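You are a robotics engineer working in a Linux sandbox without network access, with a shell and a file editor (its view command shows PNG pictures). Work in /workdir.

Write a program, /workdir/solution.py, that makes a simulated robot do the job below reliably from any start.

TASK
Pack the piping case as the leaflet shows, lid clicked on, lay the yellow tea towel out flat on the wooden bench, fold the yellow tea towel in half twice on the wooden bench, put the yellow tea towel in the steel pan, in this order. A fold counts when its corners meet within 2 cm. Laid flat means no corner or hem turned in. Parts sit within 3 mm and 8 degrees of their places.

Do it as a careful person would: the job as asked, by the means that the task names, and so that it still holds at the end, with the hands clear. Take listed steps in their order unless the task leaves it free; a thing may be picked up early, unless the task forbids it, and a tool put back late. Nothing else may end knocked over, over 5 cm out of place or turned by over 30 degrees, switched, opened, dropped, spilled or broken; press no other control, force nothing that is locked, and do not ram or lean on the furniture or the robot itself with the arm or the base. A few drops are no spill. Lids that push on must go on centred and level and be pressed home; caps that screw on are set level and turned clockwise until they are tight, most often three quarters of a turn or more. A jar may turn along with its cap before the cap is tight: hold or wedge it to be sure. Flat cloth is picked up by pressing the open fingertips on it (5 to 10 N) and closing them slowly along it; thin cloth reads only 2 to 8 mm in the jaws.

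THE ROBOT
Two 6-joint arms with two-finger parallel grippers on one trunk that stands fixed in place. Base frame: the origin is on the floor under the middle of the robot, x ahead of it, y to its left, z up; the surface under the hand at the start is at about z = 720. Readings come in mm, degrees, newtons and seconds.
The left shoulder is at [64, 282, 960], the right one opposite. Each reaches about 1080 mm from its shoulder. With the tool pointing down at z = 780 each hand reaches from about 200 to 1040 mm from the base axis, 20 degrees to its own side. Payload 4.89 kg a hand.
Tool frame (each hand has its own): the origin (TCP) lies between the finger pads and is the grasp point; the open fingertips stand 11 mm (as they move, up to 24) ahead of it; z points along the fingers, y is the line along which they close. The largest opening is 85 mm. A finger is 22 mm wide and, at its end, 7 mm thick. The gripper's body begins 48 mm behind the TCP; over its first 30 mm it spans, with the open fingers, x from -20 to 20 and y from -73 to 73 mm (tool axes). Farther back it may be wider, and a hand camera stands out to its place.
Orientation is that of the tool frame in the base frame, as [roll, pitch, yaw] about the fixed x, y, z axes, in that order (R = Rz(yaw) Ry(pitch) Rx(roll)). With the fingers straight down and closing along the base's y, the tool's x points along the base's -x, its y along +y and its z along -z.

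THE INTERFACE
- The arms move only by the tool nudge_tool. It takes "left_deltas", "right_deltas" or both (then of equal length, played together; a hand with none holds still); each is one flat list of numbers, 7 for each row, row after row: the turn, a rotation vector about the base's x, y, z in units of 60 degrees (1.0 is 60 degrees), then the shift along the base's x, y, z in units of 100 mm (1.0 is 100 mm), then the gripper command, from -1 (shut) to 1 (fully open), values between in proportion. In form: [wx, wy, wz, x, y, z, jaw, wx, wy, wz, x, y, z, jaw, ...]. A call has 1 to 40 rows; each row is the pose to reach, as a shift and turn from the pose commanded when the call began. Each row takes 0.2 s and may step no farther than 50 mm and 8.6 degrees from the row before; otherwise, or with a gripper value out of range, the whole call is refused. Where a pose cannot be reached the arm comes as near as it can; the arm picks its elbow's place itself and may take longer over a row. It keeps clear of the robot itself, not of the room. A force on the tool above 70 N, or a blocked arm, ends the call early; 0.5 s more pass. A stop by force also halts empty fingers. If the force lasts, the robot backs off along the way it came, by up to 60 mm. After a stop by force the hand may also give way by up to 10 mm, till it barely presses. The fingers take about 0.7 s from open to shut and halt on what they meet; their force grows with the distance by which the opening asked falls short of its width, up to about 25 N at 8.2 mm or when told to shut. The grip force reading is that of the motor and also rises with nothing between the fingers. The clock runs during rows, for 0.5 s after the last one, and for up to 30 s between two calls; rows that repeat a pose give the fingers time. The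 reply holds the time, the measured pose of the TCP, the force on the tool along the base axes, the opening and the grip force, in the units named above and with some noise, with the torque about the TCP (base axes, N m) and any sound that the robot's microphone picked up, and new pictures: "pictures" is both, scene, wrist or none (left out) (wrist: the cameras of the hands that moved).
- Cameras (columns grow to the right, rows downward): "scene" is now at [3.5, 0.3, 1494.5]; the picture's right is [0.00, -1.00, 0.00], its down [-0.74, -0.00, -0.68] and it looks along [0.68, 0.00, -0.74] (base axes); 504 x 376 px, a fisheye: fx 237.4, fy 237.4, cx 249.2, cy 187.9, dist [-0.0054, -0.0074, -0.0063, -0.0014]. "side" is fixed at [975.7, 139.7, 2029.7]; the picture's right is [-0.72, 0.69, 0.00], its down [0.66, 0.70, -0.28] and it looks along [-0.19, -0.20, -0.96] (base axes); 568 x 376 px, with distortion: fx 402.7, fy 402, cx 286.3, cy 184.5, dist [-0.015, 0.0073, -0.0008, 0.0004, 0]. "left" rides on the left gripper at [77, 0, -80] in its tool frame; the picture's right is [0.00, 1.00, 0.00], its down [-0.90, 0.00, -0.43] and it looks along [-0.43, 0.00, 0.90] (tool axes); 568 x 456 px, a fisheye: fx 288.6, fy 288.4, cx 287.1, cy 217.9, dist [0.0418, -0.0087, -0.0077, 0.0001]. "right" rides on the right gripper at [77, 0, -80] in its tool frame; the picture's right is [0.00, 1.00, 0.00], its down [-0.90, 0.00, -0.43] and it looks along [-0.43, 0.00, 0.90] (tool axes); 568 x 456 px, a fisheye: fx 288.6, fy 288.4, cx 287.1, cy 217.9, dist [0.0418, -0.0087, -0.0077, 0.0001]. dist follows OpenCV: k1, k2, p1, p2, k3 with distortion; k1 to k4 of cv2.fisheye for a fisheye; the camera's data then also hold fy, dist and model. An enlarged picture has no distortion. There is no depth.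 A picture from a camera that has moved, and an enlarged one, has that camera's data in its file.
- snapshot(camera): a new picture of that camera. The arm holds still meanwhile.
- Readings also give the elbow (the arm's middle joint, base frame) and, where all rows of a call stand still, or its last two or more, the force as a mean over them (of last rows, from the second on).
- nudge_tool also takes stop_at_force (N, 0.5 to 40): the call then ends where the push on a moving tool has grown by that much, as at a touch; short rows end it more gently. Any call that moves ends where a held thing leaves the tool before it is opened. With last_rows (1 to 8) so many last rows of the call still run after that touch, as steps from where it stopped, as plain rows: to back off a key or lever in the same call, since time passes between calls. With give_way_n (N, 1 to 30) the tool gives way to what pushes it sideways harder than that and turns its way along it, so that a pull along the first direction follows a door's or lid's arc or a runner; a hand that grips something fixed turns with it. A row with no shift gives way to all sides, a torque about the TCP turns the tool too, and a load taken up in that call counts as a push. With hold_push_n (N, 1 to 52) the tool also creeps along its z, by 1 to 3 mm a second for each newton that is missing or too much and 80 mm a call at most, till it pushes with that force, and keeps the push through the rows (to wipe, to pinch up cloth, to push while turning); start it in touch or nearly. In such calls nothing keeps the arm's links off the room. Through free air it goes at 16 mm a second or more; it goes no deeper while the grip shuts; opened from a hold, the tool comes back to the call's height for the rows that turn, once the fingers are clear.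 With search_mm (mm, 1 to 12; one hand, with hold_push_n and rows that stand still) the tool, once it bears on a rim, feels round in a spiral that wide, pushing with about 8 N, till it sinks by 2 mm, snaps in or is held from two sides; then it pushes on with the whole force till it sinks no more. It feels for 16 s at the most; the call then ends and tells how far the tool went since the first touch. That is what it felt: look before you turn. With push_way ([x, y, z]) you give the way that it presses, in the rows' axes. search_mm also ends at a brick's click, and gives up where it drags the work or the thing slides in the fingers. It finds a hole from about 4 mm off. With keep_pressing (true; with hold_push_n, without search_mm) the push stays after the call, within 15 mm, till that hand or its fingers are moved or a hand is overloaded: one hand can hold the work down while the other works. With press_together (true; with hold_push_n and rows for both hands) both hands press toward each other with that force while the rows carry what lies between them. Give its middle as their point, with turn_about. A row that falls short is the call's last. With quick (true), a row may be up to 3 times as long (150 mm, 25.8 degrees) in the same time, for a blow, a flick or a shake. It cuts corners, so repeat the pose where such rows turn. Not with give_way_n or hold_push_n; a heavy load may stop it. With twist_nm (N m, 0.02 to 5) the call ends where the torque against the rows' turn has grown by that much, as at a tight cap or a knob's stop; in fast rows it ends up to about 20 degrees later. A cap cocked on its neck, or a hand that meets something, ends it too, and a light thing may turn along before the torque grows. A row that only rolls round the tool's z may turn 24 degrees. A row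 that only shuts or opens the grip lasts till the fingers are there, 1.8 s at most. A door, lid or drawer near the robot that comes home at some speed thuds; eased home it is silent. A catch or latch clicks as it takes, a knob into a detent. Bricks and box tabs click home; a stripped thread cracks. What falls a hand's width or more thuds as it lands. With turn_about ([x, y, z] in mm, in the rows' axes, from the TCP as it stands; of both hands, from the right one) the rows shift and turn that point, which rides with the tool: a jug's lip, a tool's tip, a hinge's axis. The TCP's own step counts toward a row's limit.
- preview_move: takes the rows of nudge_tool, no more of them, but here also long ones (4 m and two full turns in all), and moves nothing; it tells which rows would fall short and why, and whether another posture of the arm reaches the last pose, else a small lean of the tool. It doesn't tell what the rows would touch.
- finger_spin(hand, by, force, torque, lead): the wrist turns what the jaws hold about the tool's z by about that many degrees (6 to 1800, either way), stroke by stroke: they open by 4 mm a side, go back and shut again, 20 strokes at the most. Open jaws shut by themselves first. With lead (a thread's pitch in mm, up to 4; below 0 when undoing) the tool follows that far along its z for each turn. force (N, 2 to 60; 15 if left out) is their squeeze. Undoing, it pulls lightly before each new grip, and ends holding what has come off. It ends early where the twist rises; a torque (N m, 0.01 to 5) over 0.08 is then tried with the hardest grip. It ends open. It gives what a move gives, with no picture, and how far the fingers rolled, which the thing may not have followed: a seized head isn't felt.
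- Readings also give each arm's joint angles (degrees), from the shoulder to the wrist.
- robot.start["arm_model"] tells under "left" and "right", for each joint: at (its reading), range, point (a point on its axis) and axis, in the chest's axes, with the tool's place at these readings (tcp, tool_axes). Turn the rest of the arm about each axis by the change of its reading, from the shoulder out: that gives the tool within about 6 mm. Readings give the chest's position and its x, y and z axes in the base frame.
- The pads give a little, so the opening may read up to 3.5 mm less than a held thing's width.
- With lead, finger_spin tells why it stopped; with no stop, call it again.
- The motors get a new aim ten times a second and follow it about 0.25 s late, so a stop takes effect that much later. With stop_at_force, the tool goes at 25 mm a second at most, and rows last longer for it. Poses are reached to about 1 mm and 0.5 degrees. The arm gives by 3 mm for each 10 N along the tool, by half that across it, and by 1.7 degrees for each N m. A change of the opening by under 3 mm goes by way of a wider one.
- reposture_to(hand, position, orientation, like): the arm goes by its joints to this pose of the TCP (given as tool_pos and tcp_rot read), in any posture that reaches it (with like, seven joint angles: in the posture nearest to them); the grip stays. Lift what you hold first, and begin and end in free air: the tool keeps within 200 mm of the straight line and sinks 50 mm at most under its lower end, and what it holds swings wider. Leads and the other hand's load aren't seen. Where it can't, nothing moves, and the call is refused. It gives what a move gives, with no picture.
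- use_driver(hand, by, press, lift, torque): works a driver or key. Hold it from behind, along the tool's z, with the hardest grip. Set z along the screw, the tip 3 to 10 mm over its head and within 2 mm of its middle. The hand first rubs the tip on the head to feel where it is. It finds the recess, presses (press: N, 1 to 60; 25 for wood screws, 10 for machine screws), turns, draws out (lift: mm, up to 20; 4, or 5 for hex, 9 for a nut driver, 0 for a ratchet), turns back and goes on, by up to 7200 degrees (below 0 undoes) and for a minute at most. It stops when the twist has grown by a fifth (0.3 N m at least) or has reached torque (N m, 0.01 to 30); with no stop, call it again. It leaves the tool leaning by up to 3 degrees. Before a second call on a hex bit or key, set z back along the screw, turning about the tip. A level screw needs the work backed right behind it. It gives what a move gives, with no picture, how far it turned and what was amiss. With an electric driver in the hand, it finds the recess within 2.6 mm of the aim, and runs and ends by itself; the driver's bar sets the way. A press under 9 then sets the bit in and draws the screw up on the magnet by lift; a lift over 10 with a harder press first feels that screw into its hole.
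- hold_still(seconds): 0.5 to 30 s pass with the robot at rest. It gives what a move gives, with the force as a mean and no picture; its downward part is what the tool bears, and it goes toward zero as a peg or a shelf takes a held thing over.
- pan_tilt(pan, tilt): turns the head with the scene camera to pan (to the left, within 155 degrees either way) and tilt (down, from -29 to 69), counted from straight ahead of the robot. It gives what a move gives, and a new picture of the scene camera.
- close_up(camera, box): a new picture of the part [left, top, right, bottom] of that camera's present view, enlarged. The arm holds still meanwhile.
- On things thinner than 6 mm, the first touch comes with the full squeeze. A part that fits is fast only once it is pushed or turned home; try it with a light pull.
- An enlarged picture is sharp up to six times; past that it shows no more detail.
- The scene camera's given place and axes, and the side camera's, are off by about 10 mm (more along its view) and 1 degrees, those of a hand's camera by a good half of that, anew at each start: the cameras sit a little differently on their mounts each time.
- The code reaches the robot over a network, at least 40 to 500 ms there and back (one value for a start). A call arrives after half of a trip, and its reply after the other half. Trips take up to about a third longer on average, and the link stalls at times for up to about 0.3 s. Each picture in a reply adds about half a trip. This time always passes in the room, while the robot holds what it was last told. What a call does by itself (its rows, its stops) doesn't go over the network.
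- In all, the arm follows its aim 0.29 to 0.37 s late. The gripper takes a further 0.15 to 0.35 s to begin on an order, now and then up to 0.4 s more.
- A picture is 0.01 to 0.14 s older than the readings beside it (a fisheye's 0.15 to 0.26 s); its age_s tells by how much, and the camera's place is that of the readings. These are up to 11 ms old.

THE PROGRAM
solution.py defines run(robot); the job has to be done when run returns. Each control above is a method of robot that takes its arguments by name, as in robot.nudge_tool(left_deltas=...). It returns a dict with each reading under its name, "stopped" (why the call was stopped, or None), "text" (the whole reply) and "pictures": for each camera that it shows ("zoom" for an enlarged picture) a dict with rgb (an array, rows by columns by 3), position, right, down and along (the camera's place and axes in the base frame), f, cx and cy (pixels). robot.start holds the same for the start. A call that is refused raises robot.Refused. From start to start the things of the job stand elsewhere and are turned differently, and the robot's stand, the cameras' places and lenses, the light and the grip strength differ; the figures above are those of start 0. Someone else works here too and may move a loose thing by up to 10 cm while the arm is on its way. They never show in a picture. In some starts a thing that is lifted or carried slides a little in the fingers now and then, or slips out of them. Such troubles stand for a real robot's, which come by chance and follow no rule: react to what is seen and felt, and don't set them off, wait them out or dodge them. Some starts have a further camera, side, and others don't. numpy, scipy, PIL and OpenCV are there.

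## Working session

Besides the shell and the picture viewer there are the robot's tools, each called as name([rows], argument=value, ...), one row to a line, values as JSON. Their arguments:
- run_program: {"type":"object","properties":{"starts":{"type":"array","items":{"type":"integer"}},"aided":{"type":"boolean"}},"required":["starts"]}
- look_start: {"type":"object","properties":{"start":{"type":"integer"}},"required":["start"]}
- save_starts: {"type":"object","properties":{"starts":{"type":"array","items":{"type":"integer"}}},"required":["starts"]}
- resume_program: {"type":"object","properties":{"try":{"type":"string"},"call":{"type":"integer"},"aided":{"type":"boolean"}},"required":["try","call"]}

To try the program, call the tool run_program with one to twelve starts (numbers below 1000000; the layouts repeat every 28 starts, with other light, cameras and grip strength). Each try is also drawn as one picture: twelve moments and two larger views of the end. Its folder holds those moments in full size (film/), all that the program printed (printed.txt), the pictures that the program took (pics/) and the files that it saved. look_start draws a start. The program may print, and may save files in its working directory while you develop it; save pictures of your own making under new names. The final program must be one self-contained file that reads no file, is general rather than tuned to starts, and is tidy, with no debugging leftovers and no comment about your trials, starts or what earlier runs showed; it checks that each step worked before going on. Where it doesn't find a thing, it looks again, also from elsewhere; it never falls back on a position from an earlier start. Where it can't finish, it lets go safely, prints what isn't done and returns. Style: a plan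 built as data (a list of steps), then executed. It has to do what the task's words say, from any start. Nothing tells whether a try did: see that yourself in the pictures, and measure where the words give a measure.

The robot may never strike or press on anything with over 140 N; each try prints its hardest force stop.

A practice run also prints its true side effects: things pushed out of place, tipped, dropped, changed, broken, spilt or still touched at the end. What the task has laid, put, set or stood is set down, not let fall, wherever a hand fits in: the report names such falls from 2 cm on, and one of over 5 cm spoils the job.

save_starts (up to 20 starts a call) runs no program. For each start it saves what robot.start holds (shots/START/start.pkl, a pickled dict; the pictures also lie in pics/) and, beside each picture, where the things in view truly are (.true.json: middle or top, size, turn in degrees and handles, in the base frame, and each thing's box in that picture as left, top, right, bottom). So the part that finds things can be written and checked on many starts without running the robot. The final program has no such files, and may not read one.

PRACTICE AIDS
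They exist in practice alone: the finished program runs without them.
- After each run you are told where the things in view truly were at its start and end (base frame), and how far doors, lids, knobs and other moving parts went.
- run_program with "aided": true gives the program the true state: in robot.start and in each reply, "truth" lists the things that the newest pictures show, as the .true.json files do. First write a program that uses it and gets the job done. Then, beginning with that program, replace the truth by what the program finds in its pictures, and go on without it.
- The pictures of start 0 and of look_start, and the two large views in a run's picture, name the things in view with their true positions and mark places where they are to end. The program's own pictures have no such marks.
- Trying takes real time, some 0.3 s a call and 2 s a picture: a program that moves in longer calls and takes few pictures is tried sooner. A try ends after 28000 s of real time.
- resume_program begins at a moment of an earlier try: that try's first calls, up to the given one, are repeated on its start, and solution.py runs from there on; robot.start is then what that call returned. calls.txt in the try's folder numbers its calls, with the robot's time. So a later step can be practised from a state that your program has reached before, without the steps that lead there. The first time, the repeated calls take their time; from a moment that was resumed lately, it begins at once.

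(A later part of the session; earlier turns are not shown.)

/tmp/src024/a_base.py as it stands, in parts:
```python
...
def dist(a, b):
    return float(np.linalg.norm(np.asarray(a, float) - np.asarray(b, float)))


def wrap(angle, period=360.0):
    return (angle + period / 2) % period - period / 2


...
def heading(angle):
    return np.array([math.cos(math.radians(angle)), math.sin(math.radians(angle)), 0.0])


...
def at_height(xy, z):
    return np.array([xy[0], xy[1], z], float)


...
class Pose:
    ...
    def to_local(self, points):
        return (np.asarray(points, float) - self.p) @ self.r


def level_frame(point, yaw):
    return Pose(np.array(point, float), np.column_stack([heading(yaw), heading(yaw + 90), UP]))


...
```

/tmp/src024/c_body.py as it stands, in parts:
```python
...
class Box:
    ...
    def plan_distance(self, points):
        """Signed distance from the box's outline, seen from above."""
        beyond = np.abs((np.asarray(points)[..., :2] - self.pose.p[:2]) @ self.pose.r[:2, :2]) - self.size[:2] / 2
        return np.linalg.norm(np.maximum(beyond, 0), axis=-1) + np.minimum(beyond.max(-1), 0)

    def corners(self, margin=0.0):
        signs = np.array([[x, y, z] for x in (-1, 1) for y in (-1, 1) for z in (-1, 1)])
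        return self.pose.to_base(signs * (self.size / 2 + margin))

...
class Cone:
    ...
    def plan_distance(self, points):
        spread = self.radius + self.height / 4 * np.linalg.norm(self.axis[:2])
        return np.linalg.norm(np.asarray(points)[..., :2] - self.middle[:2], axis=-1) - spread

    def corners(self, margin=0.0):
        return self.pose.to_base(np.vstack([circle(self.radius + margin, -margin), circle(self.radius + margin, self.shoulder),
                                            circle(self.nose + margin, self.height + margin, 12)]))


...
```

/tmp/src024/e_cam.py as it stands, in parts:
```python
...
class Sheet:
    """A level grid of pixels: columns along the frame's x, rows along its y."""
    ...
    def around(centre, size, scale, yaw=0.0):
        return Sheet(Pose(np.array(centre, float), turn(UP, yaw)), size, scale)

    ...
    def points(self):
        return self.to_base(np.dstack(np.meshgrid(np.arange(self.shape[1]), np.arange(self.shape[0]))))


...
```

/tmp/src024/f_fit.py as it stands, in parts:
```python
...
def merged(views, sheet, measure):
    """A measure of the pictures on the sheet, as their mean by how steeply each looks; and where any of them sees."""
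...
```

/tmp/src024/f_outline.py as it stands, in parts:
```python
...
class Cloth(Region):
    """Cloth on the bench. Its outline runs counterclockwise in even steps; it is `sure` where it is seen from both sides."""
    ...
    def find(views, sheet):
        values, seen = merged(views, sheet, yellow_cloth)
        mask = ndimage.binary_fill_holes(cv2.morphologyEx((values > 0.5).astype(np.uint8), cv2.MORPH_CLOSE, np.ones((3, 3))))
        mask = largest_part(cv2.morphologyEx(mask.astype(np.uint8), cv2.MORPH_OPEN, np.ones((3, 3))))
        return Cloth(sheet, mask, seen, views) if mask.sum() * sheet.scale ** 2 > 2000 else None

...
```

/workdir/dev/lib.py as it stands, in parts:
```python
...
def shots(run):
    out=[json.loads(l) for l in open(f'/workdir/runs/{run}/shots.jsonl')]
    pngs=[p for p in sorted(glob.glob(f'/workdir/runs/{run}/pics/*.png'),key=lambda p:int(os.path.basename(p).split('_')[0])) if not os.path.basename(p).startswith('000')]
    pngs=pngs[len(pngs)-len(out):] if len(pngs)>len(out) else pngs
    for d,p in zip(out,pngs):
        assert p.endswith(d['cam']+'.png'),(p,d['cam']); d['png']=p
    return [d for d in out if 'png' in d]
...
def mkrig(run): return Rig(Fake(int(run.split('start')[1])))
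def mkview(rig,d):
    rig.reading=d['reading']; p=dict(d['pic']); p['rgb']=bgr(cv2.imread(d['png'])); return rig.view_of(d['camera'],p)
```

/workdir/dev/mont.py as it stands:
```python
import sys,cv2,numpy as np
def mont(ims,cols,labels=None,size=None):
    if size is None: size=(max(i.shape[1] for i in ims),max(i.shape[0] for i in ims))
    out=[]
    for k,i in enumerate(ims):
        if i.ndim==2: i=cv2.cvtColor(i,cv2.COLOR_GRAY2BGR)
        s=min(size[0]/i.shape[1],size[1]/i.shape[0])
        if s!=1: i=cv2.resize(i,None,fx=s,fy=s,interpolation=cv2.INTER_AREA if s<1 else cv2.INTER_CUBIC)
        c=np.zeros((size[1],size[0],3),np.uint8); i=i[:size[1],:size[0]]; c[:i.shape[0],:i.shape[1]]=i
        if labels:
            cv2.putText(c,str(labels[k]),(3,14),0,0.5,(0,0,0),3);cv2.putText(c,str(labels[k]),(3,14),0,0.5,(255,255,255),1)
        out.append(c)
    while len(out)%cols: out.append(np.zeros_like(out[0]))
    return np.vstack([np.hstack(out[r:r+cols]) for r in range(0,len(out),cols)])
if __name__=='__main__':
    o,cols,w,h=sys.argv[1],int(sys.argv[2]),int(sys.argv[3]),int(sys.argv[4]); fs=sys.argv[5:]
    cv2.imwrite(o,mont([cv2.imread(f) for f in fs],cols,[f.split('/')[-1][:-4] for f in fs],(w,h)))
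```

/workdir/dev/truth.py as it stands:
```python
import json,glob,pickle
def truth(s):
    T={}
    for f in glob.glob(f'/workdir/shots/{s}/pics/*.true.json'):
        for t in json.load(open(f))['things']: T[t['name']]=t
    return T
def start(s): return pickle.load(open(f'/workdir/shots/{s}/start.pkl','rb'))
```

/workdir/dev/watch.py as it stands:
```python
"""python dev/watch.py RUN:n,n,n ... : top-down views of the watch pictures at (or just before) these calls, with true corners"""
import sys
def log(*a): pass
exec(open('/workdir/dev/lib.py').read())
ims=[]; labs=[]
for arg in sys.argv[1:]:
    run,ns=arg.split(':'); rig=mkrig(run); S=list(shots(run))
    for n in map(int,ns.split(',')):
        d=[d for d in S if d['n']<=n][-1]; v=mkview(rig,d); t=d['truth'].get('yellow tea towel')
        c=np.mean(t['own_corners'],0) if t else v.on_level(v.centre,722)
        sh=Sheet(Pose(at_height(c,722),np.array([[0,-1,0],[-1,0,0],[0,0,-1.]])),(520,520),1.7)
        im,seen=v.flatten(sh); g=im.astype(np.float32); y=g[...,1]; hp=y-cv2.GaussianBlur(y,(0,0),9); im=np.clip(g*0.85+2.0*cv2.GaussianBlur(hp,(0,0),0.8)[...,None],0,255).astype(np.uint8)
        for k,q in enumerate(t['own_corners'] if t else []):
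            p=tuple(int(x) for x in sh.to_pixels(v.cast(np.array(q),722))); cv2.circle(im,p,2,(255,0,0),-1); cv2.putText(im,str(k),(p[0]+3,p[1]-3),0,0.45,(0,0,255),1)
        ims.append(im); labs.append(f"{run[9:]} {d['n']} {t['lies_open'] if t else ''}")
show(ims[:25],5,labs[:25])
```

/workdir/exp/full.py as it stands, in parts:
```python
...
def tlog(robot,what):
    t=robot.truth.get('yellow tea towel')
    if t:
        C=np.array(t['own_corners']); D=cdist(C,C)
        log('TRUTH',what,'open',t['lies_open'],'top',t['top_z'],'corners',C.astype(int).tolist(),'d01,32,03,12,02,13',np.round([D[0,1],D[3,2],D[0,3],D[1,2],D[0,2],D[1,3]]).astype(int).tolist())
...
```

```bash
cd /workdir; dev/sum.sh 025 92 93 94 96 98 100 | grep -v SMOOTH | cut -c1-150; cat /tmp/kinA.txt /tmp/kinL.txt | grep -v " OK " | cut -c1-200
```

```text
#### 92
===== lay the towel out flat
#218 t425 o0.26 z786 [106 217 142 44 96 241] F[201 201 209 155 ] b40 w40 a0.267 r-2
  S60 r [101 48 ] -90  130.0 0 p2.7
#228 t459 o0.34 z868 [205 287 228 165 132 423] ENDS [[237 120] 2.4 [10 6] 4.3 [68 -76] 5.8 [194 -93] 3.9]
  S51 l [46 40 ] 0 edge 120.0 431 p3.2 span431
#242 t496 o0.41 z858 [210 373 211 126 175 388] NEXT right [[1 92] 0.3 360 111.8]
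  S171 l [230 168 ] -90  7.0 366 p2.4 span371
#265 t555 o0.88 z741 [414 415 239 269 496 475] F[33 31 32 34 ] b6 w6 a0.901 r22
#277 t577 o0.89 z739 [411 404 236 306 501 474] F[18 26 35 15 ] b18 w18 a0.903 r13
#289 t611 o0.89 z739 [411 404 238 300 507 467] F[18 31 28 17 ] b5 w5 a0.919 r17
#301 t632 o0.89 z739 [419 397 239 305 505 473] F[35 22 33 18 ] b28 w28 a0.898 r6
#311 t652 o0.9 z740 [416 410 237 279 502 470] F[13 32 31 16 ] b7 w9 a0.914 r-6
  S250 rl [ 230 -136 ] 90  7.0 366 p2.3 p2.9 span384
#342 t724 o0.92 z738 [395 414 261 260 494 468] F[11 23 23 8 ] b19 w19 a0.938 r17
#357 t768 o0.94 z729 [397 413 278 260 504 467] F[ 0 16 6 14 ] b15 w15 a0.961 r18
#370 t796 o0.94 z733 [398 409 279 261 501 470] F[26 16 12 9 ] b25 w25 a0.938 r13
#380 t815 o0.93 z738 [396 414 263 262 504 460] F[ 0 33 18 13 ] b15 w15 a0.942 r6
#390 t835 o0.91 z740 [399 402 279 262 499 467] F[ 5 13 8 12 ] b18 w21 a0.928 r-3
  S62 r [118 104 ] -90  130.0 0 p2.2
#400 t869 o0.33 z865 [174 344 145 208 343 148] ENDS [[92 94] 7.3 [52 37] 7.1 [81 -53] 4.6 [156 -83] 3.6]
  S51 l [46 40 ] 0 edge 120.0 431 p1.6 span379
  S78  [118 -40 ] 90  130.0 0
#417 t920 o0.29 z874 [236 152 217 192 310 51] ENDS [[60 -20] 2.3 [151 109] 1.6]
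  S50 r [46 40 ] 0 edge 120.0 431 p2.4 span348
  S53  [101 48 ] -90  130.0 0
#434 t973 o0.29 z875 [305 235 195 148 403 142] ENDS [[201 98] 11.0 [18 -23] 6.4 [114 -62] 3.8]
  S51 l [46 40 ] 0 edge 120.0 431 p2.7 span359
  S78  [118 -40 ] 90  130.0 0
#453 t1029 o0.33 z885 [298 246 217 154 446 92] ENDS [[34 79] 0.5 [167 -46] 2.1]
  S50 r [46 40 ] 0 edge 120.0 431 p2.6
!] w2.7 g34.0 r22 [509.6, -250.1, 1002.6] F[0.5, 1.2, -0.7] w2.6 g27.1 stopped in row 13 (right hand): the force on the tool change span401
#467 t1067 o0.32 z874 [313 317 215 201 446 128] NEXT left [[17 120] 2.3 194 3.8 [25 -13] 3.0 273 9.4]
  S263 r [437 24 ] 180  7.0 267 p2.3 span310
TIMEUP
#### 93
===== lay the towel out flat
#214 t375 o0.29 z787 [110 294 154 110 192 250] F[162 221 143 157 ] b60 w60 a0.307 r53
  S40 l [ 390 -120 ] 120  130.0 0 p2.8
#224 t405 o0.41 z871 [233 259 230 195 49 443] ENDS [[-5 -53] 0.5 [223 124] 2.4]
  S100 r [ 446 -368 ] 0  120.0 431 p2.5 span442
#238 t439 o0.48 z865 [335 319 258 156 196 465] NEXT left [[-25 109] 0.8 239 3.8]
  S85  [ 390 -120 ] 120  130.0 0
#243 t473 o0.42 z862 [212 238 230 206 9 430] ENDS [[-5 -34] 2.2 [12 -72] 1.2]
  S100 r [ 446 -368 ] 0  120.0 431 p2.9
!6] w2.8 g28.1 r22 [648.0, -355.1, 1003.4] F[1.1, 1.5, 0.5] w2.9 g38.6 stopped in row 11 (right hand): the force on the tool change span387
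  S55  [ 421 -176 ] -60  130.0 0
#262 t536 o0.37 z876 [256 265 150 173 123 403] ENDS [[31 -21] 0.6 [100 -119] 2.5]
  S116 l [46 16 ] 0 edge 120.0 431 p2.4
!0] w2.4 g24.0 r23 [208.3, 19.4, 1005.8] F[-0.7, 1.2, -0.9] w2.9 g38.9 stopped in row 17 (right hand): the force on the tool change span396
  S57  [ 390 -120 ] 120  130.0 0
#279 t596 o0.43 z867 [186 350 261 265 243 428] ENDS [[24 114] 7.1 [117 -145] 0.3 [212 84] 11.5]
  S100 r [ 446 -368 ] 0  120.0 431 p2.7 span428
#293 t632 o0.47 z867 [261 332 292 84 198 410] NEXT left [[-44 66] 0.4 272 4.4]
  S128 r [454 -8 ] -180  7.0 267 p2.1 span272
#314 t689 o0.9 z741 [343 351 316 295 473 452] F[28 31 28 28 ] b7 w7 a0.946 r-3
#322 t704 o0.9 z736 [345 339 316 292 460 455] F[27 25 31 31 ] b12 w12 a0.938 r6
#330 t721 o0.91 z734 [340 346 312 298 459 458] F[30 31 28 23 ] b11 w11 a0.939 r5
#342 t741 o0.91 z733 [345 340 316 293 459 458] F[27 25 30 29 ] b7 w7 a0.933 r5
#354 t762 o0.91 z734 [342 344 316 292 462 455] F[31 28 22 24 ] b5 w5 a0.934 r8
#362 t779 o0.92 z734 [346 341 314 297 462 457] F[26 28 31 29 ] b9 w9 a0.944 r6
#370 t795 o0.91 z734 [340 345 317 292 462 454] F[34 30 24 27 ] b7 w7 a0.941 r-2
#378 t811 o0.92 z734 [346 343 313 296 463 456] F[27 29 29 26 ] b9 w9 a0.945 r4
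  S82 lr [21 0 ] 0 edge 7.0 267 p2.8 p7.7 span281
#405 t890 o0.88 z740 [349 281 317 299 419 458] F[29 29 54 47 ] b5 w7 a0.902 r19
#415 t910 o0.86 z742 [344 281 318 295 419 453] F[35 30 50 49 ] b7 w9 a0.884 r19
#417 t913 o0.86 z742 [344 281 318 295 419 453] F[35 31 48 47 ] b7 w11 a0.888 r20
  S124 lr [454 -8 ] -180  7.0 267 p2.2 p2.6 span273
#444 t985 o0.93 z741 [384 341 315 291 469 475] F[13 9 26 30 ] b14 w14 a0.965 r7
#454 t1004 o0.93 z742 [380 348 313 296 467 481] F[15 13 25 24 ] b13 w13 a0.971 r10
TIMEUP
#### 94
===== lay the towel out flat
#283 t562 o0.29 z791 [123 240 149 102 154 259] F[186 169 147 187 ] b35 w35 a0.307 r58
  S63 r [117 104 ] -90  130.0 0 p2.6
#293 t598 o0.31 z865 [215 270 182 112 145 361] ENDS [[87 -6] 3.1 [87 -87] 2.5]
  S50 l [45 16 ] 0 edge 120.0 431 p4.9 span357
  S78  [118 -32 ] 90  130.0 0
#310 t651 o0.32 z874 [154 188 179 181 49 313] ENDS [[70 45] 1.3]
  S49 r [45 16 ] 0 edge 120.0 431 p2.0
!] w4.6 g27.8 r29 [458.7, -252.5, 1002.2] F[0.2, 1.2, -0.7] w2.0 g44.2 stopped in row 12 (right hand): the force on the tool change span357
  S45  [117 48 ] -90  130.0 0
#327 t708 o0.3 z868 [184 302 239 150 71 392] ENDS [[136 27] 2.6 [57 -59] 1.9]
  S50 l [45 16 ] 0 edge 120.0 431 p2.7 span342
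  S78  [118 -32 ] 90  130.0 0
#344 t760 o0.4 z884 [191 169 229 244 63 383] ENDS [[87 -149] 0.6 [177 116] 0.8]
  S49 r [45 16 ] 0 edge 120.0 431 p2.6 span347
  S45  [117 48 ] -90  130.0 0
TROUBLE Missed('the hands do not find the ends of a hem')
  S0  [133 -40 ] 0  20.0 0
#369 t843 o0.3 z782 [95 262 227 69 42 318] F[211 198 71 275 ] b69 w69 a0.315 r30
  S58 r [117 104 ] -90  130.0 0 p3.4
#379 t876 o0.21 z876 [154 142 100 153 210 173] ENDS [[213 -117] 2.7]
  S65 l [45 16 ] 0 edge 120.0 431 p2.4
!] w2.4 g43.8 r40 [459.4, -192.4, 1005.2] F[-0.7, 1.8, 0.1] w3.4 g38.6 stopped in row 10 (right hand): the force on the tool change span237
  S78  [117 -72 ] 90  130.0 0
#400 t946 o0.44 z870 [223 218 246 256 38 432] ENDS [[1 -60] 0.6]
  S46 r [45 16 ] 0 edge 120.0 431 p2.5 span428
#414 t986 o0.49 z859 [304 290 130 279 201 430] NEXT left [[-43 82] 0.5 261 4.2]
  S153 r [438 24 ] 180  7.0 267 p2.7 span272
TIMEUP
#### 96
===== lay the towel out flat
#365 t728 o0.26 z788 [123 223 136 31 103 236] F[170 183 218 164 ] b56 w56 a0.267 r13
  S102 l [118 -40 ] 90  130.0 0 p0.0 p0.0* p5.3**
#388 t799 o0.24 z895 [177 302 17 174 295 187] ENDS [[165 21] 0.5]
  S55 r [46 32 ] 0 edge 120.0 431 p2.9
!] w2.5 g17.5 r40 [457.4, -182.1, 1001.9] F[0.0, 1.5, -0.5] w2.9 g38.0 stopped in row 26 (right hand): the force on the tool change span344
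  S65  [101 160 ] -90  130.0 0
#405 t859 o0.35 z869 [360 370 18 33 367 361] ENDS [[69 56] 1.9 [93 -95] 2.2]
  S50 l [45 48 ] 0 edge 120.0 431 p2.5 span358
  S58  [118 -40 ] 90  130.0 0
#422 t913 o0.35 z867 [305 337 74 151 366 300] ENDS [[102 -103] 0.3 [106 77] 2.2]
  S50 r [45 48 ] 0 edge 120.0 431 p3.9 span312
  S65  [101 160 ] -90  130.0 0
#441 t976 o0.35 z866 [357 326 86 26 380 302] ENDS [[88 66] 5.3 [53 -26] 3.0]
  S50 l [45 48 ] 0 edge 120.0 431 p0.1
!t1025 r2047 nudge  l1 [621.8, 25.1, 750.3] F[1.2, -0.2, 2.1] w9.9 g2.4 stopped in row 1 (left hand): the held thing left the tool; p0.3** p2.2*** spa
  S58  [118 -40 ] 90  130.0 0
TROUBLE Missed('the hands do not find the ends of a hem')
  S25  [134 16 ] 0  20.0 0
TIMEUP
#### 98
===== lay the towel out flat
#215 t464 o0.32 z791 [100 289 144 125 191 238] F[160 169 184 136 ] b32 w32 a0.343 r-8
  S74 l [117 -48 ] 90  130.0 0 p2.4
#226 t506 o0.42 z867 [242 304 181 248 474 61] ENDS [[-40 -10] 0.3 [138 -88] 3.4 [22 90] 2.1]
  S55 r [45 32 ] 0 edge 120.0 431 p2.3 span453
#240 t548 o0.41 z860 [312 358 205 223 482 151] NEXT left [[1 -64] 0.8 346 8.5]
  S183 r [230 168 ] -90  7.0 366 p2.6 span376
#263 t622 o1.0 z726 [414 411 315 314 523 514] F[0 0 0 0 ] b7 w7 a1.028 r-14
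  S89 rl [21 48 ] 0 edge 7.0 267 p2.5 p2.3 span267
#292 t713 o1.0 z727 [413 415 313 314 519 521] F[0 0 0 0 ] b9 w9 a1.03 r-3
===== fold the towel in half
  S48 lr [270 48 ] -180  6.0 271 p2.3 p2.3
#310 t783 o0.53 z735 [6 9 317 316 321 312]
FOLD? [210. 210. 314. 324.] [-1.3  6.7  3.8 -1.1]
===== fold the towel in half again
  S109 rl [21 40 ] 0 edge 11.0 156 p1.9 p2.9* p3.2** p3.1*** p2.7
FAILED Blocked('there is no way to lay the towel down')
===== lay the towel out flat
#362 t953 o0.44 z755 [33 65 189 271 251 212]
  S233 lr [437 48 ] -180  7.0 267 p4.4 p5.1
!] w4.3 g39.8 r31 [976.1, -133.9, 1130.1] F[-0.3, 0.7, 0.3] w4.5 g39.7 stopped in row 12 (right hand): the force on the tool change span282
#393 t1039 o0.51 z744 [20 30 300 317 330 287] F[102 96 107 84 ] b27 w27 a0.53 r6
  S208 lr [437 48 ] -180  7.0 267 p11.3
TIMEUP
#### 100
===== lay the towel out flat
#217 t438 o0.28 z783 [115 268 141 59 148 251] F[169 140 214 181 ] b33 w33 a0.298 r90
  S81 l [ 102 -112 ] 90  130.0 0 p7.3
#228 t477 o0.4 z868 [228 221 222 232 8 436] ENDS [[3 -45] 0.4]
  S43 r [ 46 -48 ] 0 edge 45.0 431 p2.4 span436
#242 t516 o0.59 z780 [378 316 296 209 170 453] NEXT left [[-37 80] 0.3 286 1.5]
  S182 r [438 24 ] 180  7.0 267 p2.2 span282
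#265 t576 o1.0 z727 [415 410 313 316 517 520] F[0 0 0 0 ] b6 w6 a1.022 r18
===== fold the towel in half
  S30 rl [246 0 ] 180  6.0 272 p2.3 p2.3
#283 t636 o0.51 z736 [6 4 314 317 315 316]
FOLD? [210. 210. 318. 318.] [3.  5.4 4.  3. ]
===== fold the towel in half again
  S108 rl [54 32 ] 0 edge 11.0 156 p3.7 p3.9
#301 t703 o0.26 z748 [1 5 18 21 20 19]
FOLD? [164. 164. 208. 214.] [ 8.3 -0.7 -0.6  5.4]
===== put the towel in the pan
  S8 r [ 241 -234 ] -64  12.0 0 p11.4
#315 t745 o0.27 z748 [6 5 15 23 19 19]
PAN? [[-79.0, 101.0], [-73.0, -105.0], [93.0, -98.0], [90.0, 110.0]]
22 Failed(the towel does not lie flat) in lay_flat cpu10 move16 gap328 clear64 costs [] ["TROUBLE Unreachable(no corner of the towel is within reach)" "TROUBLE Unreachable(no corner of the towel is wi
26 Failed(the towel does not lie flat) in lay_flat cpu57 move602 gap66 clear26 costs [102 0 102 0 102 0 102 0 102 0 102 0 102 0 102 0 102 0 102 0 102 0 102 0] ["TROUBLE Unreachable(the hands have no w
27 Failed(the towel does not lie flat) in lay_flat cpu757 move3106 gap23 clear12 costs [27 308 32 308 32 308 32 308 32 0 27 308 32 308 32 308 32 308 32 0 27 308 32 308 32 308 32 308 32 0 27 308 32 308
22 Failed(the towel does not lie flat) in lay_flat cpu16 move16 gap328 clear64 costs [] ["TROUBLE Unreachable(no corner of the towel is within reach)" "TROUBLE Unreachable(no corner of the towel is wi
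26 Failed(the towel does not lie flat) in lay_flat cpu74 move602 gap66 clear26 costs [102 0 102 0 102 0 102 0 102 0 102 0 102 0 102 0 102 0 102 0 102 0 102 0] ["TROUBLE Unreachable(the hands have no w
27 Failed(the towel does not lie flat) in lay_flat cpu822 move3106 gap23 clear12 costs [27 308 32 308 32 308 32 308 32 0 27 308 32 308 32 308 32 308 32 0 27 308 32 308 32 308 32 308 32 0 27 308 32 308
```

```bash
cd /workdir; python dev/watch.py 025_start85:279,291,308,329,381 025_start87:245,255,271,311,345 025_start89:404,415,432,446,470 025_start94:283,293,310,327,344 025_start96:365,388,405,422 025_start92:228
```

```text
(no output)
```

View /workdir/view/a.png

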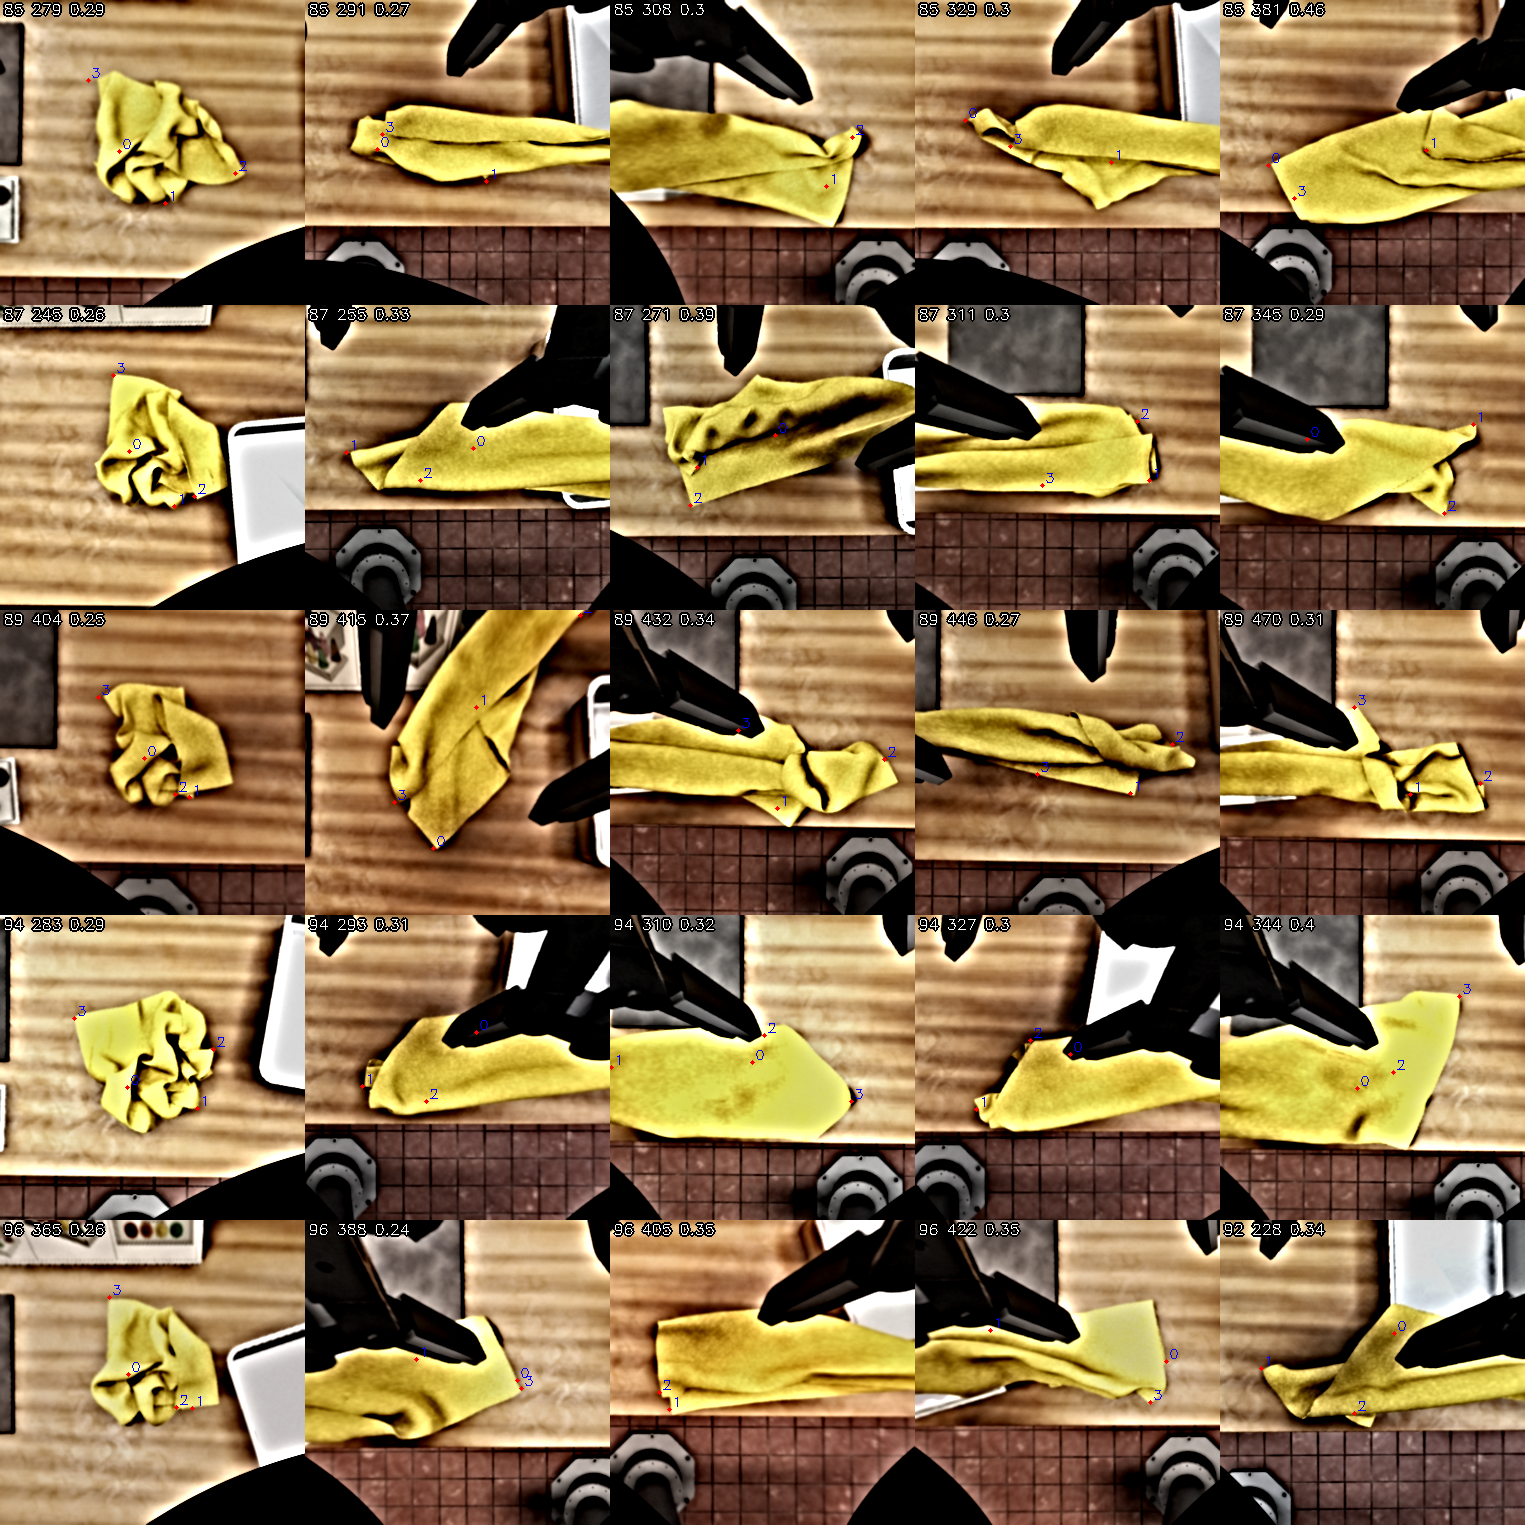

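```bash
cd /workdir; python dev/watch.py 025_start84:302,316,339,392,471 025_start88:348,362,389,459,511 025_start92:242,265,342,357 025_start87:409 025_start93:293,314,405,444 025_start85:416 025_start98:226,240,263 025_start100:228,242; grep -h CORNERS runs/025_start{85,89,96}/log.txt | head -20 | cut -c1-250
```

```text
CORNERS [([748, -192], -113, 1.6), ([912, 60], 50, 1.9), ([908, -58], -18, 2.3), ([704, 10], 163, 10.2), ([703, -37], 10, 11.9), ([710, -76], -148, 6.6)]
CORNERS [([730, -312], -103, 3.4), ([762, -296], -27, 3.7), ([737, 67], 65, 6.5), ([684, 46], 139, 6.8), ([669, 13], 173, 7.3), ([800, -31], 2, 7.1), ([657, -49], 162, 4.2)]
CORNERS [([912, 127], 34, 0.9), ([623, 165], 120, 2.1), ([833, -257], -39, 2.4), ([801, -274], -77, 2.6), ([639, -257], -128, 3.5)]
CORNERS [([662, -117], -123, 1.9), ([807, 104], 81, 3.1), ([629, 59], 149, 8.5), ([824, -29], -38, 4.1), ([623, 2], -176, 9.3), ([687, 92], 85, 7.2), ([739, 82], -98, 84.8)]
CORNERS [([725, 148], 91, 2.7), ([759, 127], 30, 2.9), ([665, -231], -95, 4.4), ([645, 111], 123, 3.1), ([754, 70], -14, 5.2)]
CORNERS [([767, -170], -129, 0.9), ([949, 22], 45, 1.7), ([731, -6], 175, 6.0), ([797, 53], 89, 8.4), ([934, -88], -31, 4.7), ([731, -62], -173, 6.7)]
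```

View /workdir/view/a.png

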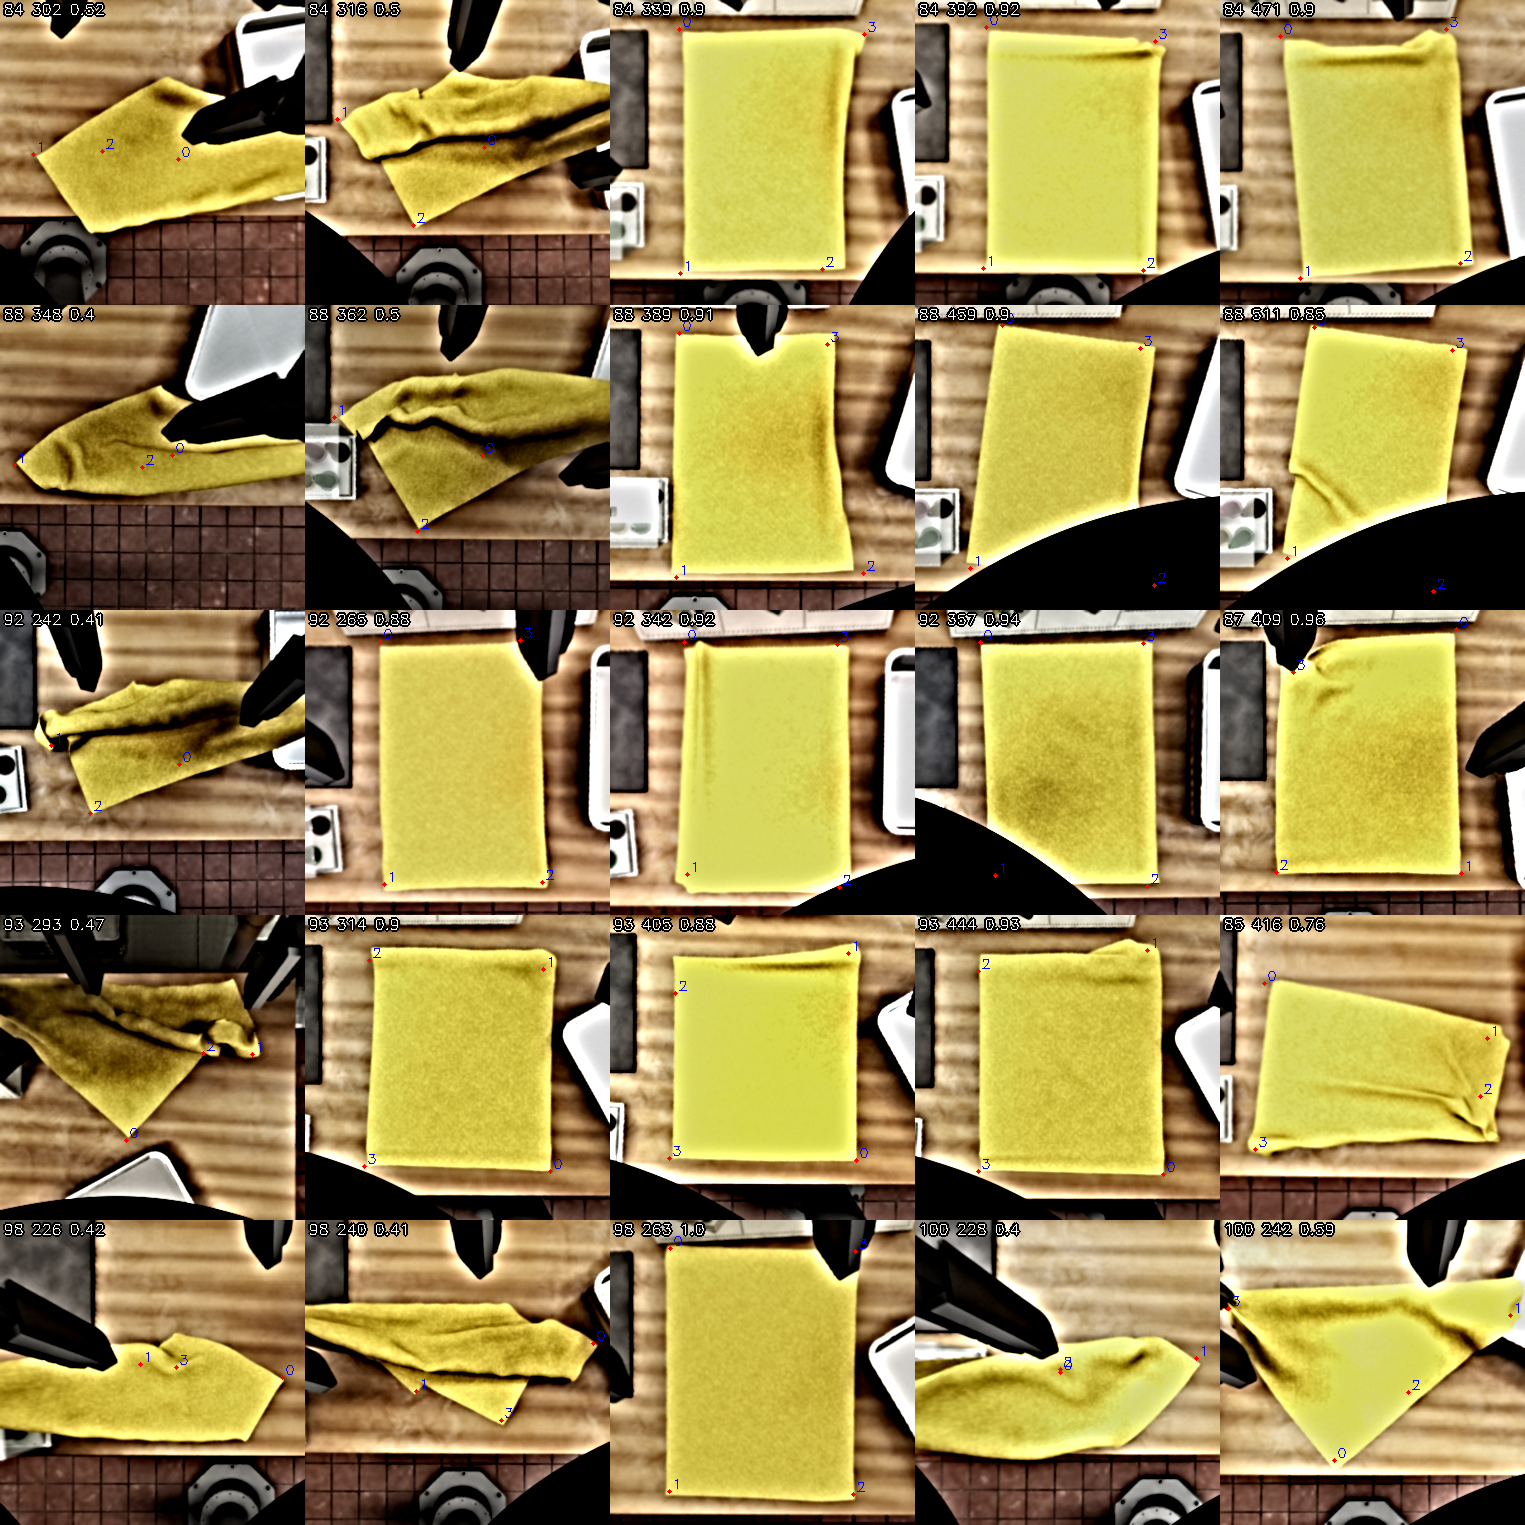

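```bash
cd /workdir; awk '/fold the towel in half again/{f=1} f' runs/025_start100/log.txt | grep -v "^  box\|^  plan" | cut -c1-230 | head -32; grep -B3 "fold the towel in half again" runs/025_start100/log.txt | grep TRUTH; python - <<'E'
def log(*a): pass
exec(open('/workdir/dev/lib.py').read())
for n in range(28):
    T=truth(n); B=T['wooden bench']; yaw=B['yaw']-90; yaw=wrap(yaw,180) if abs(wrap(yaw,180))<44 else 45
    F=level_frame(at_height(B['top'],720)-heading(yaw)*347.5,yaw)
    t=[F.to_local(np.array(v['centre']))[:2] for k,v in T.items() if 'tip' in k]
    print(n,'front',np.round(F.p[:2]),'minv',round(min(p[1] for p in t if p[0]<480)),end=' | ')
E
```

```text
===== fold the towel in half again
SCHEME 108 {'right': ([778, -41, 721], 0), 'left': ([622, -41, 721], 180)} [54. 32.] 0 edge 11.0 156 {'l': [10, 12, 12, 12, 12, 0, 0, 0, 0, 0, 0, 0, 0], 'r': [10, 12, 12, 12, 12, 12, 12, 12, 12, 12, 12, 0, 0]}
#284 t651 r1086 nudge  r23 [775.8, -41.6, 828.2] F[0.0, -0.3, 0.1] w48.4 g0.0 
#285 t0 r1087 snaps right  taken:
  shift [ 0. -2.  0.] 4.0 0.84 201
#286 t654 r1089 nudge  r5 [776.7, -41.4, 760.9] F[0.6, 0.0, -0.2] w48.4 g0.1 
#287 t656 r1092 nudge  r7 [774.9, -40.8, 745.3] F[-0.2, 1.0, 1.8] w48.4 g0.5 stopped in row 7 (right hand): the force on the tool changed
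#288 t659 r1101 nudge  r9 [776.5, -41.8, 747.7] F[-0.44, -0.84, 7.63] w7.8 g1.6 
#289 t661 r1105 nudge  r1 [776.2, -40.9, 747.3] F[-1.7, -0.2, 7.4] w3.7 g30.6 
  PINCH right 0 3.7 30.6
#290 t666 r1120 nudge  l22 [623.6, -41.1, 830.1] F[0.7, -0.7, -0.2] w48.3 g0.0 
#291 t668 r1126 nudge  l5 [623.6, -39.9, 760.9] F[-0.5, -0.4, 0.4] w48.3 g0.0 
#292 t670 r1131 nudge  l7 [624.2, -40.1, 744.1] F[-1.0, -0.5, 1.6] w48.3 g0.0 stopped in row 7 (left hand): the force on the tool changed 
#293 t674 r1144 nudge  l9 [624.2, -40.7, 747.1] F[0.74, 0.25, 7.78] w8.6 g2.8 
#294 t675 r1150 nudge  l1 [624.1, -40.2, 747.3] F[0.9, 0.7, 6.6] w3.9 g28.1 
  PINCH left 0 3.9 28.1
#295 t682 r1183 nudge  l28 [526.1, 67.3, 924.4] F[0.1, -0.18, -0.57] w3.7 g27.5 r28 [533.0, -76.5, 925.3] F[-0.26, -0.04, -0.13] w3.7 g30.2 
#296 t688 r1215 nudge  l26 [773.5, 71.7, 760.6] F[-1.2, 0.0, 3.0] w4.1 g28.8 r26 [776.3, -75.8, 755.8] F[-2.6, -0.2, 7.5] w4.5 g33.5 
#297 t692 r1232 nudge  l4 [773.4, 72.3, 758.8] F[-0.26, 0.18, 0.36] w46.2 g0.1 r4 [776.8, -75.4, 757.2] F[-0.19, 0.16, 0.69] w45.9 g0.2 
#298 t695 r1234 nudge  l6 [774.1, 71.4, 839.2] F[-0.1, 0.3, -0.3] w46.2 g0.0 r6 [778.7, -75.2, 836.6] F[0.1, 0.5, -0.7] w45.9 g0.0 
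#299 t700 r1238 nudge  l20 [390.5, 590.2, 1131.4] F[0.6, -0.3, -0.5] w46.2 g0.1 
#300 t703 r1240 nudge  r11 [707.2, 0.5, 1068.7] F[0.0, 0.0, 0.2] w84.6 g0.0 
#301 t0 r1242 snaps right  taken:
TRUTH watch open 0.26 top 748.0 corners [[641, -114, 721], [640, -114, 722], [660, -119, 721], [659, -114, 722]] d01,32,03,12,02,13 [1, 5, 18, 21, 20, 19]
FOLD? [164. 164. 208. 214.] [ 8.3 -0.7 -0.6  5.4]
===== put the towel in the pan
#302 t708 r1247 nudge  r13 [885.6, -384.0, 1049.6] F[0.2, -0.1, -0.9] w84.6 g0.1 
#303 t0 r1249 snaps right  taken:
SCHEME 8 {'right': ([666, -95, 722], -177)} [ 241. -234.] -64  12.0 0 {'r': [0, 0, 0, 0, 0, 0, 0, 0, 0, 0, 0, 0]}
#304 t712 r1252 nudge  r13 [666.5, -91.4, 826.9] F[0.0, 0.1, 0.5] w63.9 g0.1 
#305 t0 r1254 snaps right  taken:
  shift [0. 0. 0.] 4.7 0.8 162
TRUTH watch open 0.51 top 736.0 corners [[804, -195, 721], [809, -197, 723], [807, 120, 722], [803, 119, 721]] d01,32,03,12,02,13 [6, 4, 314, 317, 315, 316]
0 front [474. -90.] minv 114 | 1 front [574. -40.] minv 127 | 2 front [ 474. -390.] minv 123 | 3 front [524. -40.] minv 126 | 4 front [ 524. -190.] minv 156 | 5 front [524. -40.] minv 128 | 6 front [374. -90.] minv 116 | 7 front [ 539. -224.] minv 71 | 8 front [572. -90.] minv 163 | 9 front [272. 210.] minv 111 | 10 front [524. -90.] minv 114 | 11 front [ 424. -140.] minv 117 | 12 front [524. -40.] minv 114 | 13 front [ 472. -140.] minv 115 | 14 front [524. -40.] minv 122 | 15 front [474.  10.] minv 140 | 16 front [572. -40.] minv 147 | 17 front [374. -90.] minv 114 | 18 front [524. -90.] minv 119 | 19 front [474. -90.] minv 171 | 20 front [522. 160.] minv 120 | 21 front [504. 235.] minv 184 | 22 front [ 274. -590.] minv 134 | 23 front [572. -90.] minv 123 | 24 front [524. -40.] minv 115 | 25 front [374. 110.] minv 146 | 26 front [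 274. -490.] minv 115 | 27 front [ 274. -390.] minv 133 | 
```

```bash
cd /workdir
for s in 98 100 84; do awk '/lay the towel out flat/{f=1} f' runs/025_start$s/log.txt | grep -A60 "SCHEME.* 7.0 " | grep "SCHEME.* 7.0 \|SMOOTH\|TRUTH\|FLAT" | head -10 | cut -c1-250; done
cat > dev/t_first.py <<'E'
"""first-corner choice on the first watch of each run"""
import sys,glob,pickle
def log(*a): pass
exec(open('/workdir/dev/lib.py').read())
out=[]
for f in sorted(glob.glob('/workdir/runs/02[345]_start*/shots.jsonl')):
    run=f.split('/')[-2]; S=[d for d in shots(run) if d['tag']=='watch']
    if not S: continue
    rig=mkrig(run); n0=S[0]['n']; V=[mkview(rig,d) for d in S if d['n']<n0+7 and d['truth']['yellow tea towel']['own_corners']==S[0]['truth']['yellow tea towel']['own_corners']]
    t=S[0]['truth']['yellow tea towel']
    if t['top_z']<770: continue
    C=np.array(t['own_corners'],float); sh=Sheet.around(at_height(C.mean(0),722),(500,500),2.0); c=Cloth.find(V,sh)
    if not c: continue
    val,seen=merged(V,sh,creases); ins=c.plan_distance(sh.points())<-6; w=val*ins; bulk=(sh.points()*w[...,None]).sum((0,1))/w.sum()
    out.append((run,[(int(np.argmin(np.linalg.norm(C-k.point,axis=1))),np.linalg.norm(C-k.point,axis=1).min(),k.flaw,dist(k.point,c.middle),dist(k.point,bulk)) for k in c.corners()]))
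pickle.dump(out,open('/tmp/first.pkl','wb'))
for col in (3,4):
  for wf in (0,3,6,12,25,80):
    b=[max(K,key=lambda k:k[col]-wf*min(k[2],4)) for r,K in out]
    print(col,wf,len(b),'corner3',sum(k[0]==3 and k[1]<32 for k in b),'other true',sum(k[0]!=3 and k[1]<20 for k in b))
E
python dev/t_first.py
```

```text
SCHEME 183 {'right': ([614, -71, 721], -119)} [230. 168.] -90  7.0 366 {'l': [0, 0, 0, 0, 0, 0, 0, 0, 0, 0, 0, 0, 0], 'r': [0, 0, 0, 0, 0, 24, 48, 48, 48, 36, 24, 12, 12]}
  SMOOTH left 36
  SMOOTH right 36
TRUTH watch open 1.0 top 726.0 corners [[971, 129, 721], [557, 131, 721], [551, -183, 721], [962, -186, 726]] d01,32,03,12,02,13 [414, 411, 315, 314, 523, 514]
FLAT? [416. 323. 421. 320.] needs [0. 0. 0. 0.] blunt 7 wavy 7 area 1.028 room -14 1.0
SCHEME 89 {'right': ([927, -166, 721], -91), 'left': ([934, 106, 721], 88)} [21. 48.] 0 edge 7.0 267 {'l': [20, 12, 0, 0, 0, 0, 0, 0, 0, 0, 0], 'r': [0, 0, 0, 0, 0, 0, 0, 0, 0, 0, 0]}
  SMOOTH left 36
  SMOOTH right 36
TRUTH watch open 1.0 top 727.0 corners [[958, 167, 721], [545, 186, 721], [531, -128, 722], [946, -146, 726]] d01,32,03,12,02,13 [413, 415, 313, 314, 519, 521]
FLAT? [423. 319. 419. 320.] needs [0. 0. 0. 0.] blunt 9 wavy 9 area 1.03 room -3 1.0
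SCHEME 182 {'right': ([622, -21, 721], 220)} [438.  24.] 180  7.0 267 {'l': [0, 0, 0, 12, 36, 48, 48, 48, 24, 12, 0, 0], 'r': [0, 0, 0, 12, 24, 48, 48, 48, 24, 12, 0, 0]}
  SMOOTH left 36
  SMOOTH right 36
TRUTH watch open 1.0 top 727.0 corners [[602, -174, 721], [1017, -155, 721], [997, 160, 721], [588, 139, 725]] d01,32,03,12,02,13 [415, 410, 313, 316, 517, 520]
FLAT? [420. 320. 416. 320.] needs [0. 0. 0. 0.] blunt 6 wavy 6 area 1.022 room 18 1.0
TRUTH watch open 0.51 top 736.0 corners [[804, -195, 721], [809, -197, 723], [807, 120, 722], [803, 119, 721]] d01,32,03,12,02,13 [6, 4, 314, 317, 315, 316]
SCHEME 94 {'left': ([532, -12, 721], 118)} [229. 152.] -90  7.0 366 {'r': [0, 0, 0, 0, 12, 24, 24, 24, 12, 0, 0, 0], 'l': [0, 0, 0, 0, 0, 0, 0, 0, 0, 0, 0, 0]}
  SMOOTH left 36
  SMOOTH right 36
TRUTH watch open 0.9 top 739.0 corners [[904, 72, 725], [490, 72, 721], [497, -169, 721], [898, -242, 721]] d01,32,03,12,02,13 [414, 408, 314, 241, 473, 515]
FLAT? [410. 318. 422. 285.] needs [27.  0.  0. 29.] blunt 8 wavy 17 area 0.934 room 17 1.0
TRUTH watch open 0.9 top 739.0 corners [[911, 70, 725], [508, 92, 721], [497, -157, 721], [895, -243, 721]] d01,32,03,12,02,13 [404, 407, 313, 249, 472, 512]
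FLAT? [421. 317. 409. 285.] needs [28.  0.  6. 21.] blunt 7 wavy 14 area 0.932 room 18 1.0
TRUTH watch open 0.9 top 740.0 corners [[904, 71, 726], [488, 62, 721], [503, -180, 721], [893, -244, 721]] d01,32,03,12,02,13 [416, 395, 315, 242, 473, 508]
FLAT? [401. 317. 425. 285.] needs [24. 10.  0. 30.] blunt 7 wavy 21 area 0.925 room 17 1.0
SCHEME 54 {'right': ([865, -212, 721], -112), 'left': ([868, 51, 721], 90)} [22. -0.] 0 edge 7.0 267 {'l': [0, 0, 0, 0, 0, 0, 0, 0, 0, 0, 0], 'r': [0, 0, 0, 0, 0, 0, 0, 0, 0, 0, 0]}
3 0 30 corner3 23 other true 5
3 3 30 corner3 21 other true 7
3 6 30 corner3 23 other true 5
3 12 30 corner3 22 other true 5
3 25 30 corner3 21 other true 5
3 80 30 corner3 21 other true 4
4 0 30 corner3 24 other true 5
4 3 30 corner3 23 other true 5
4 6 30 corner3 23 other true 5
4 12 30 corner3 23 other true 4
4 25 30 corner3 22 other true 4
4 80 30 corner3 22 other true 4
```

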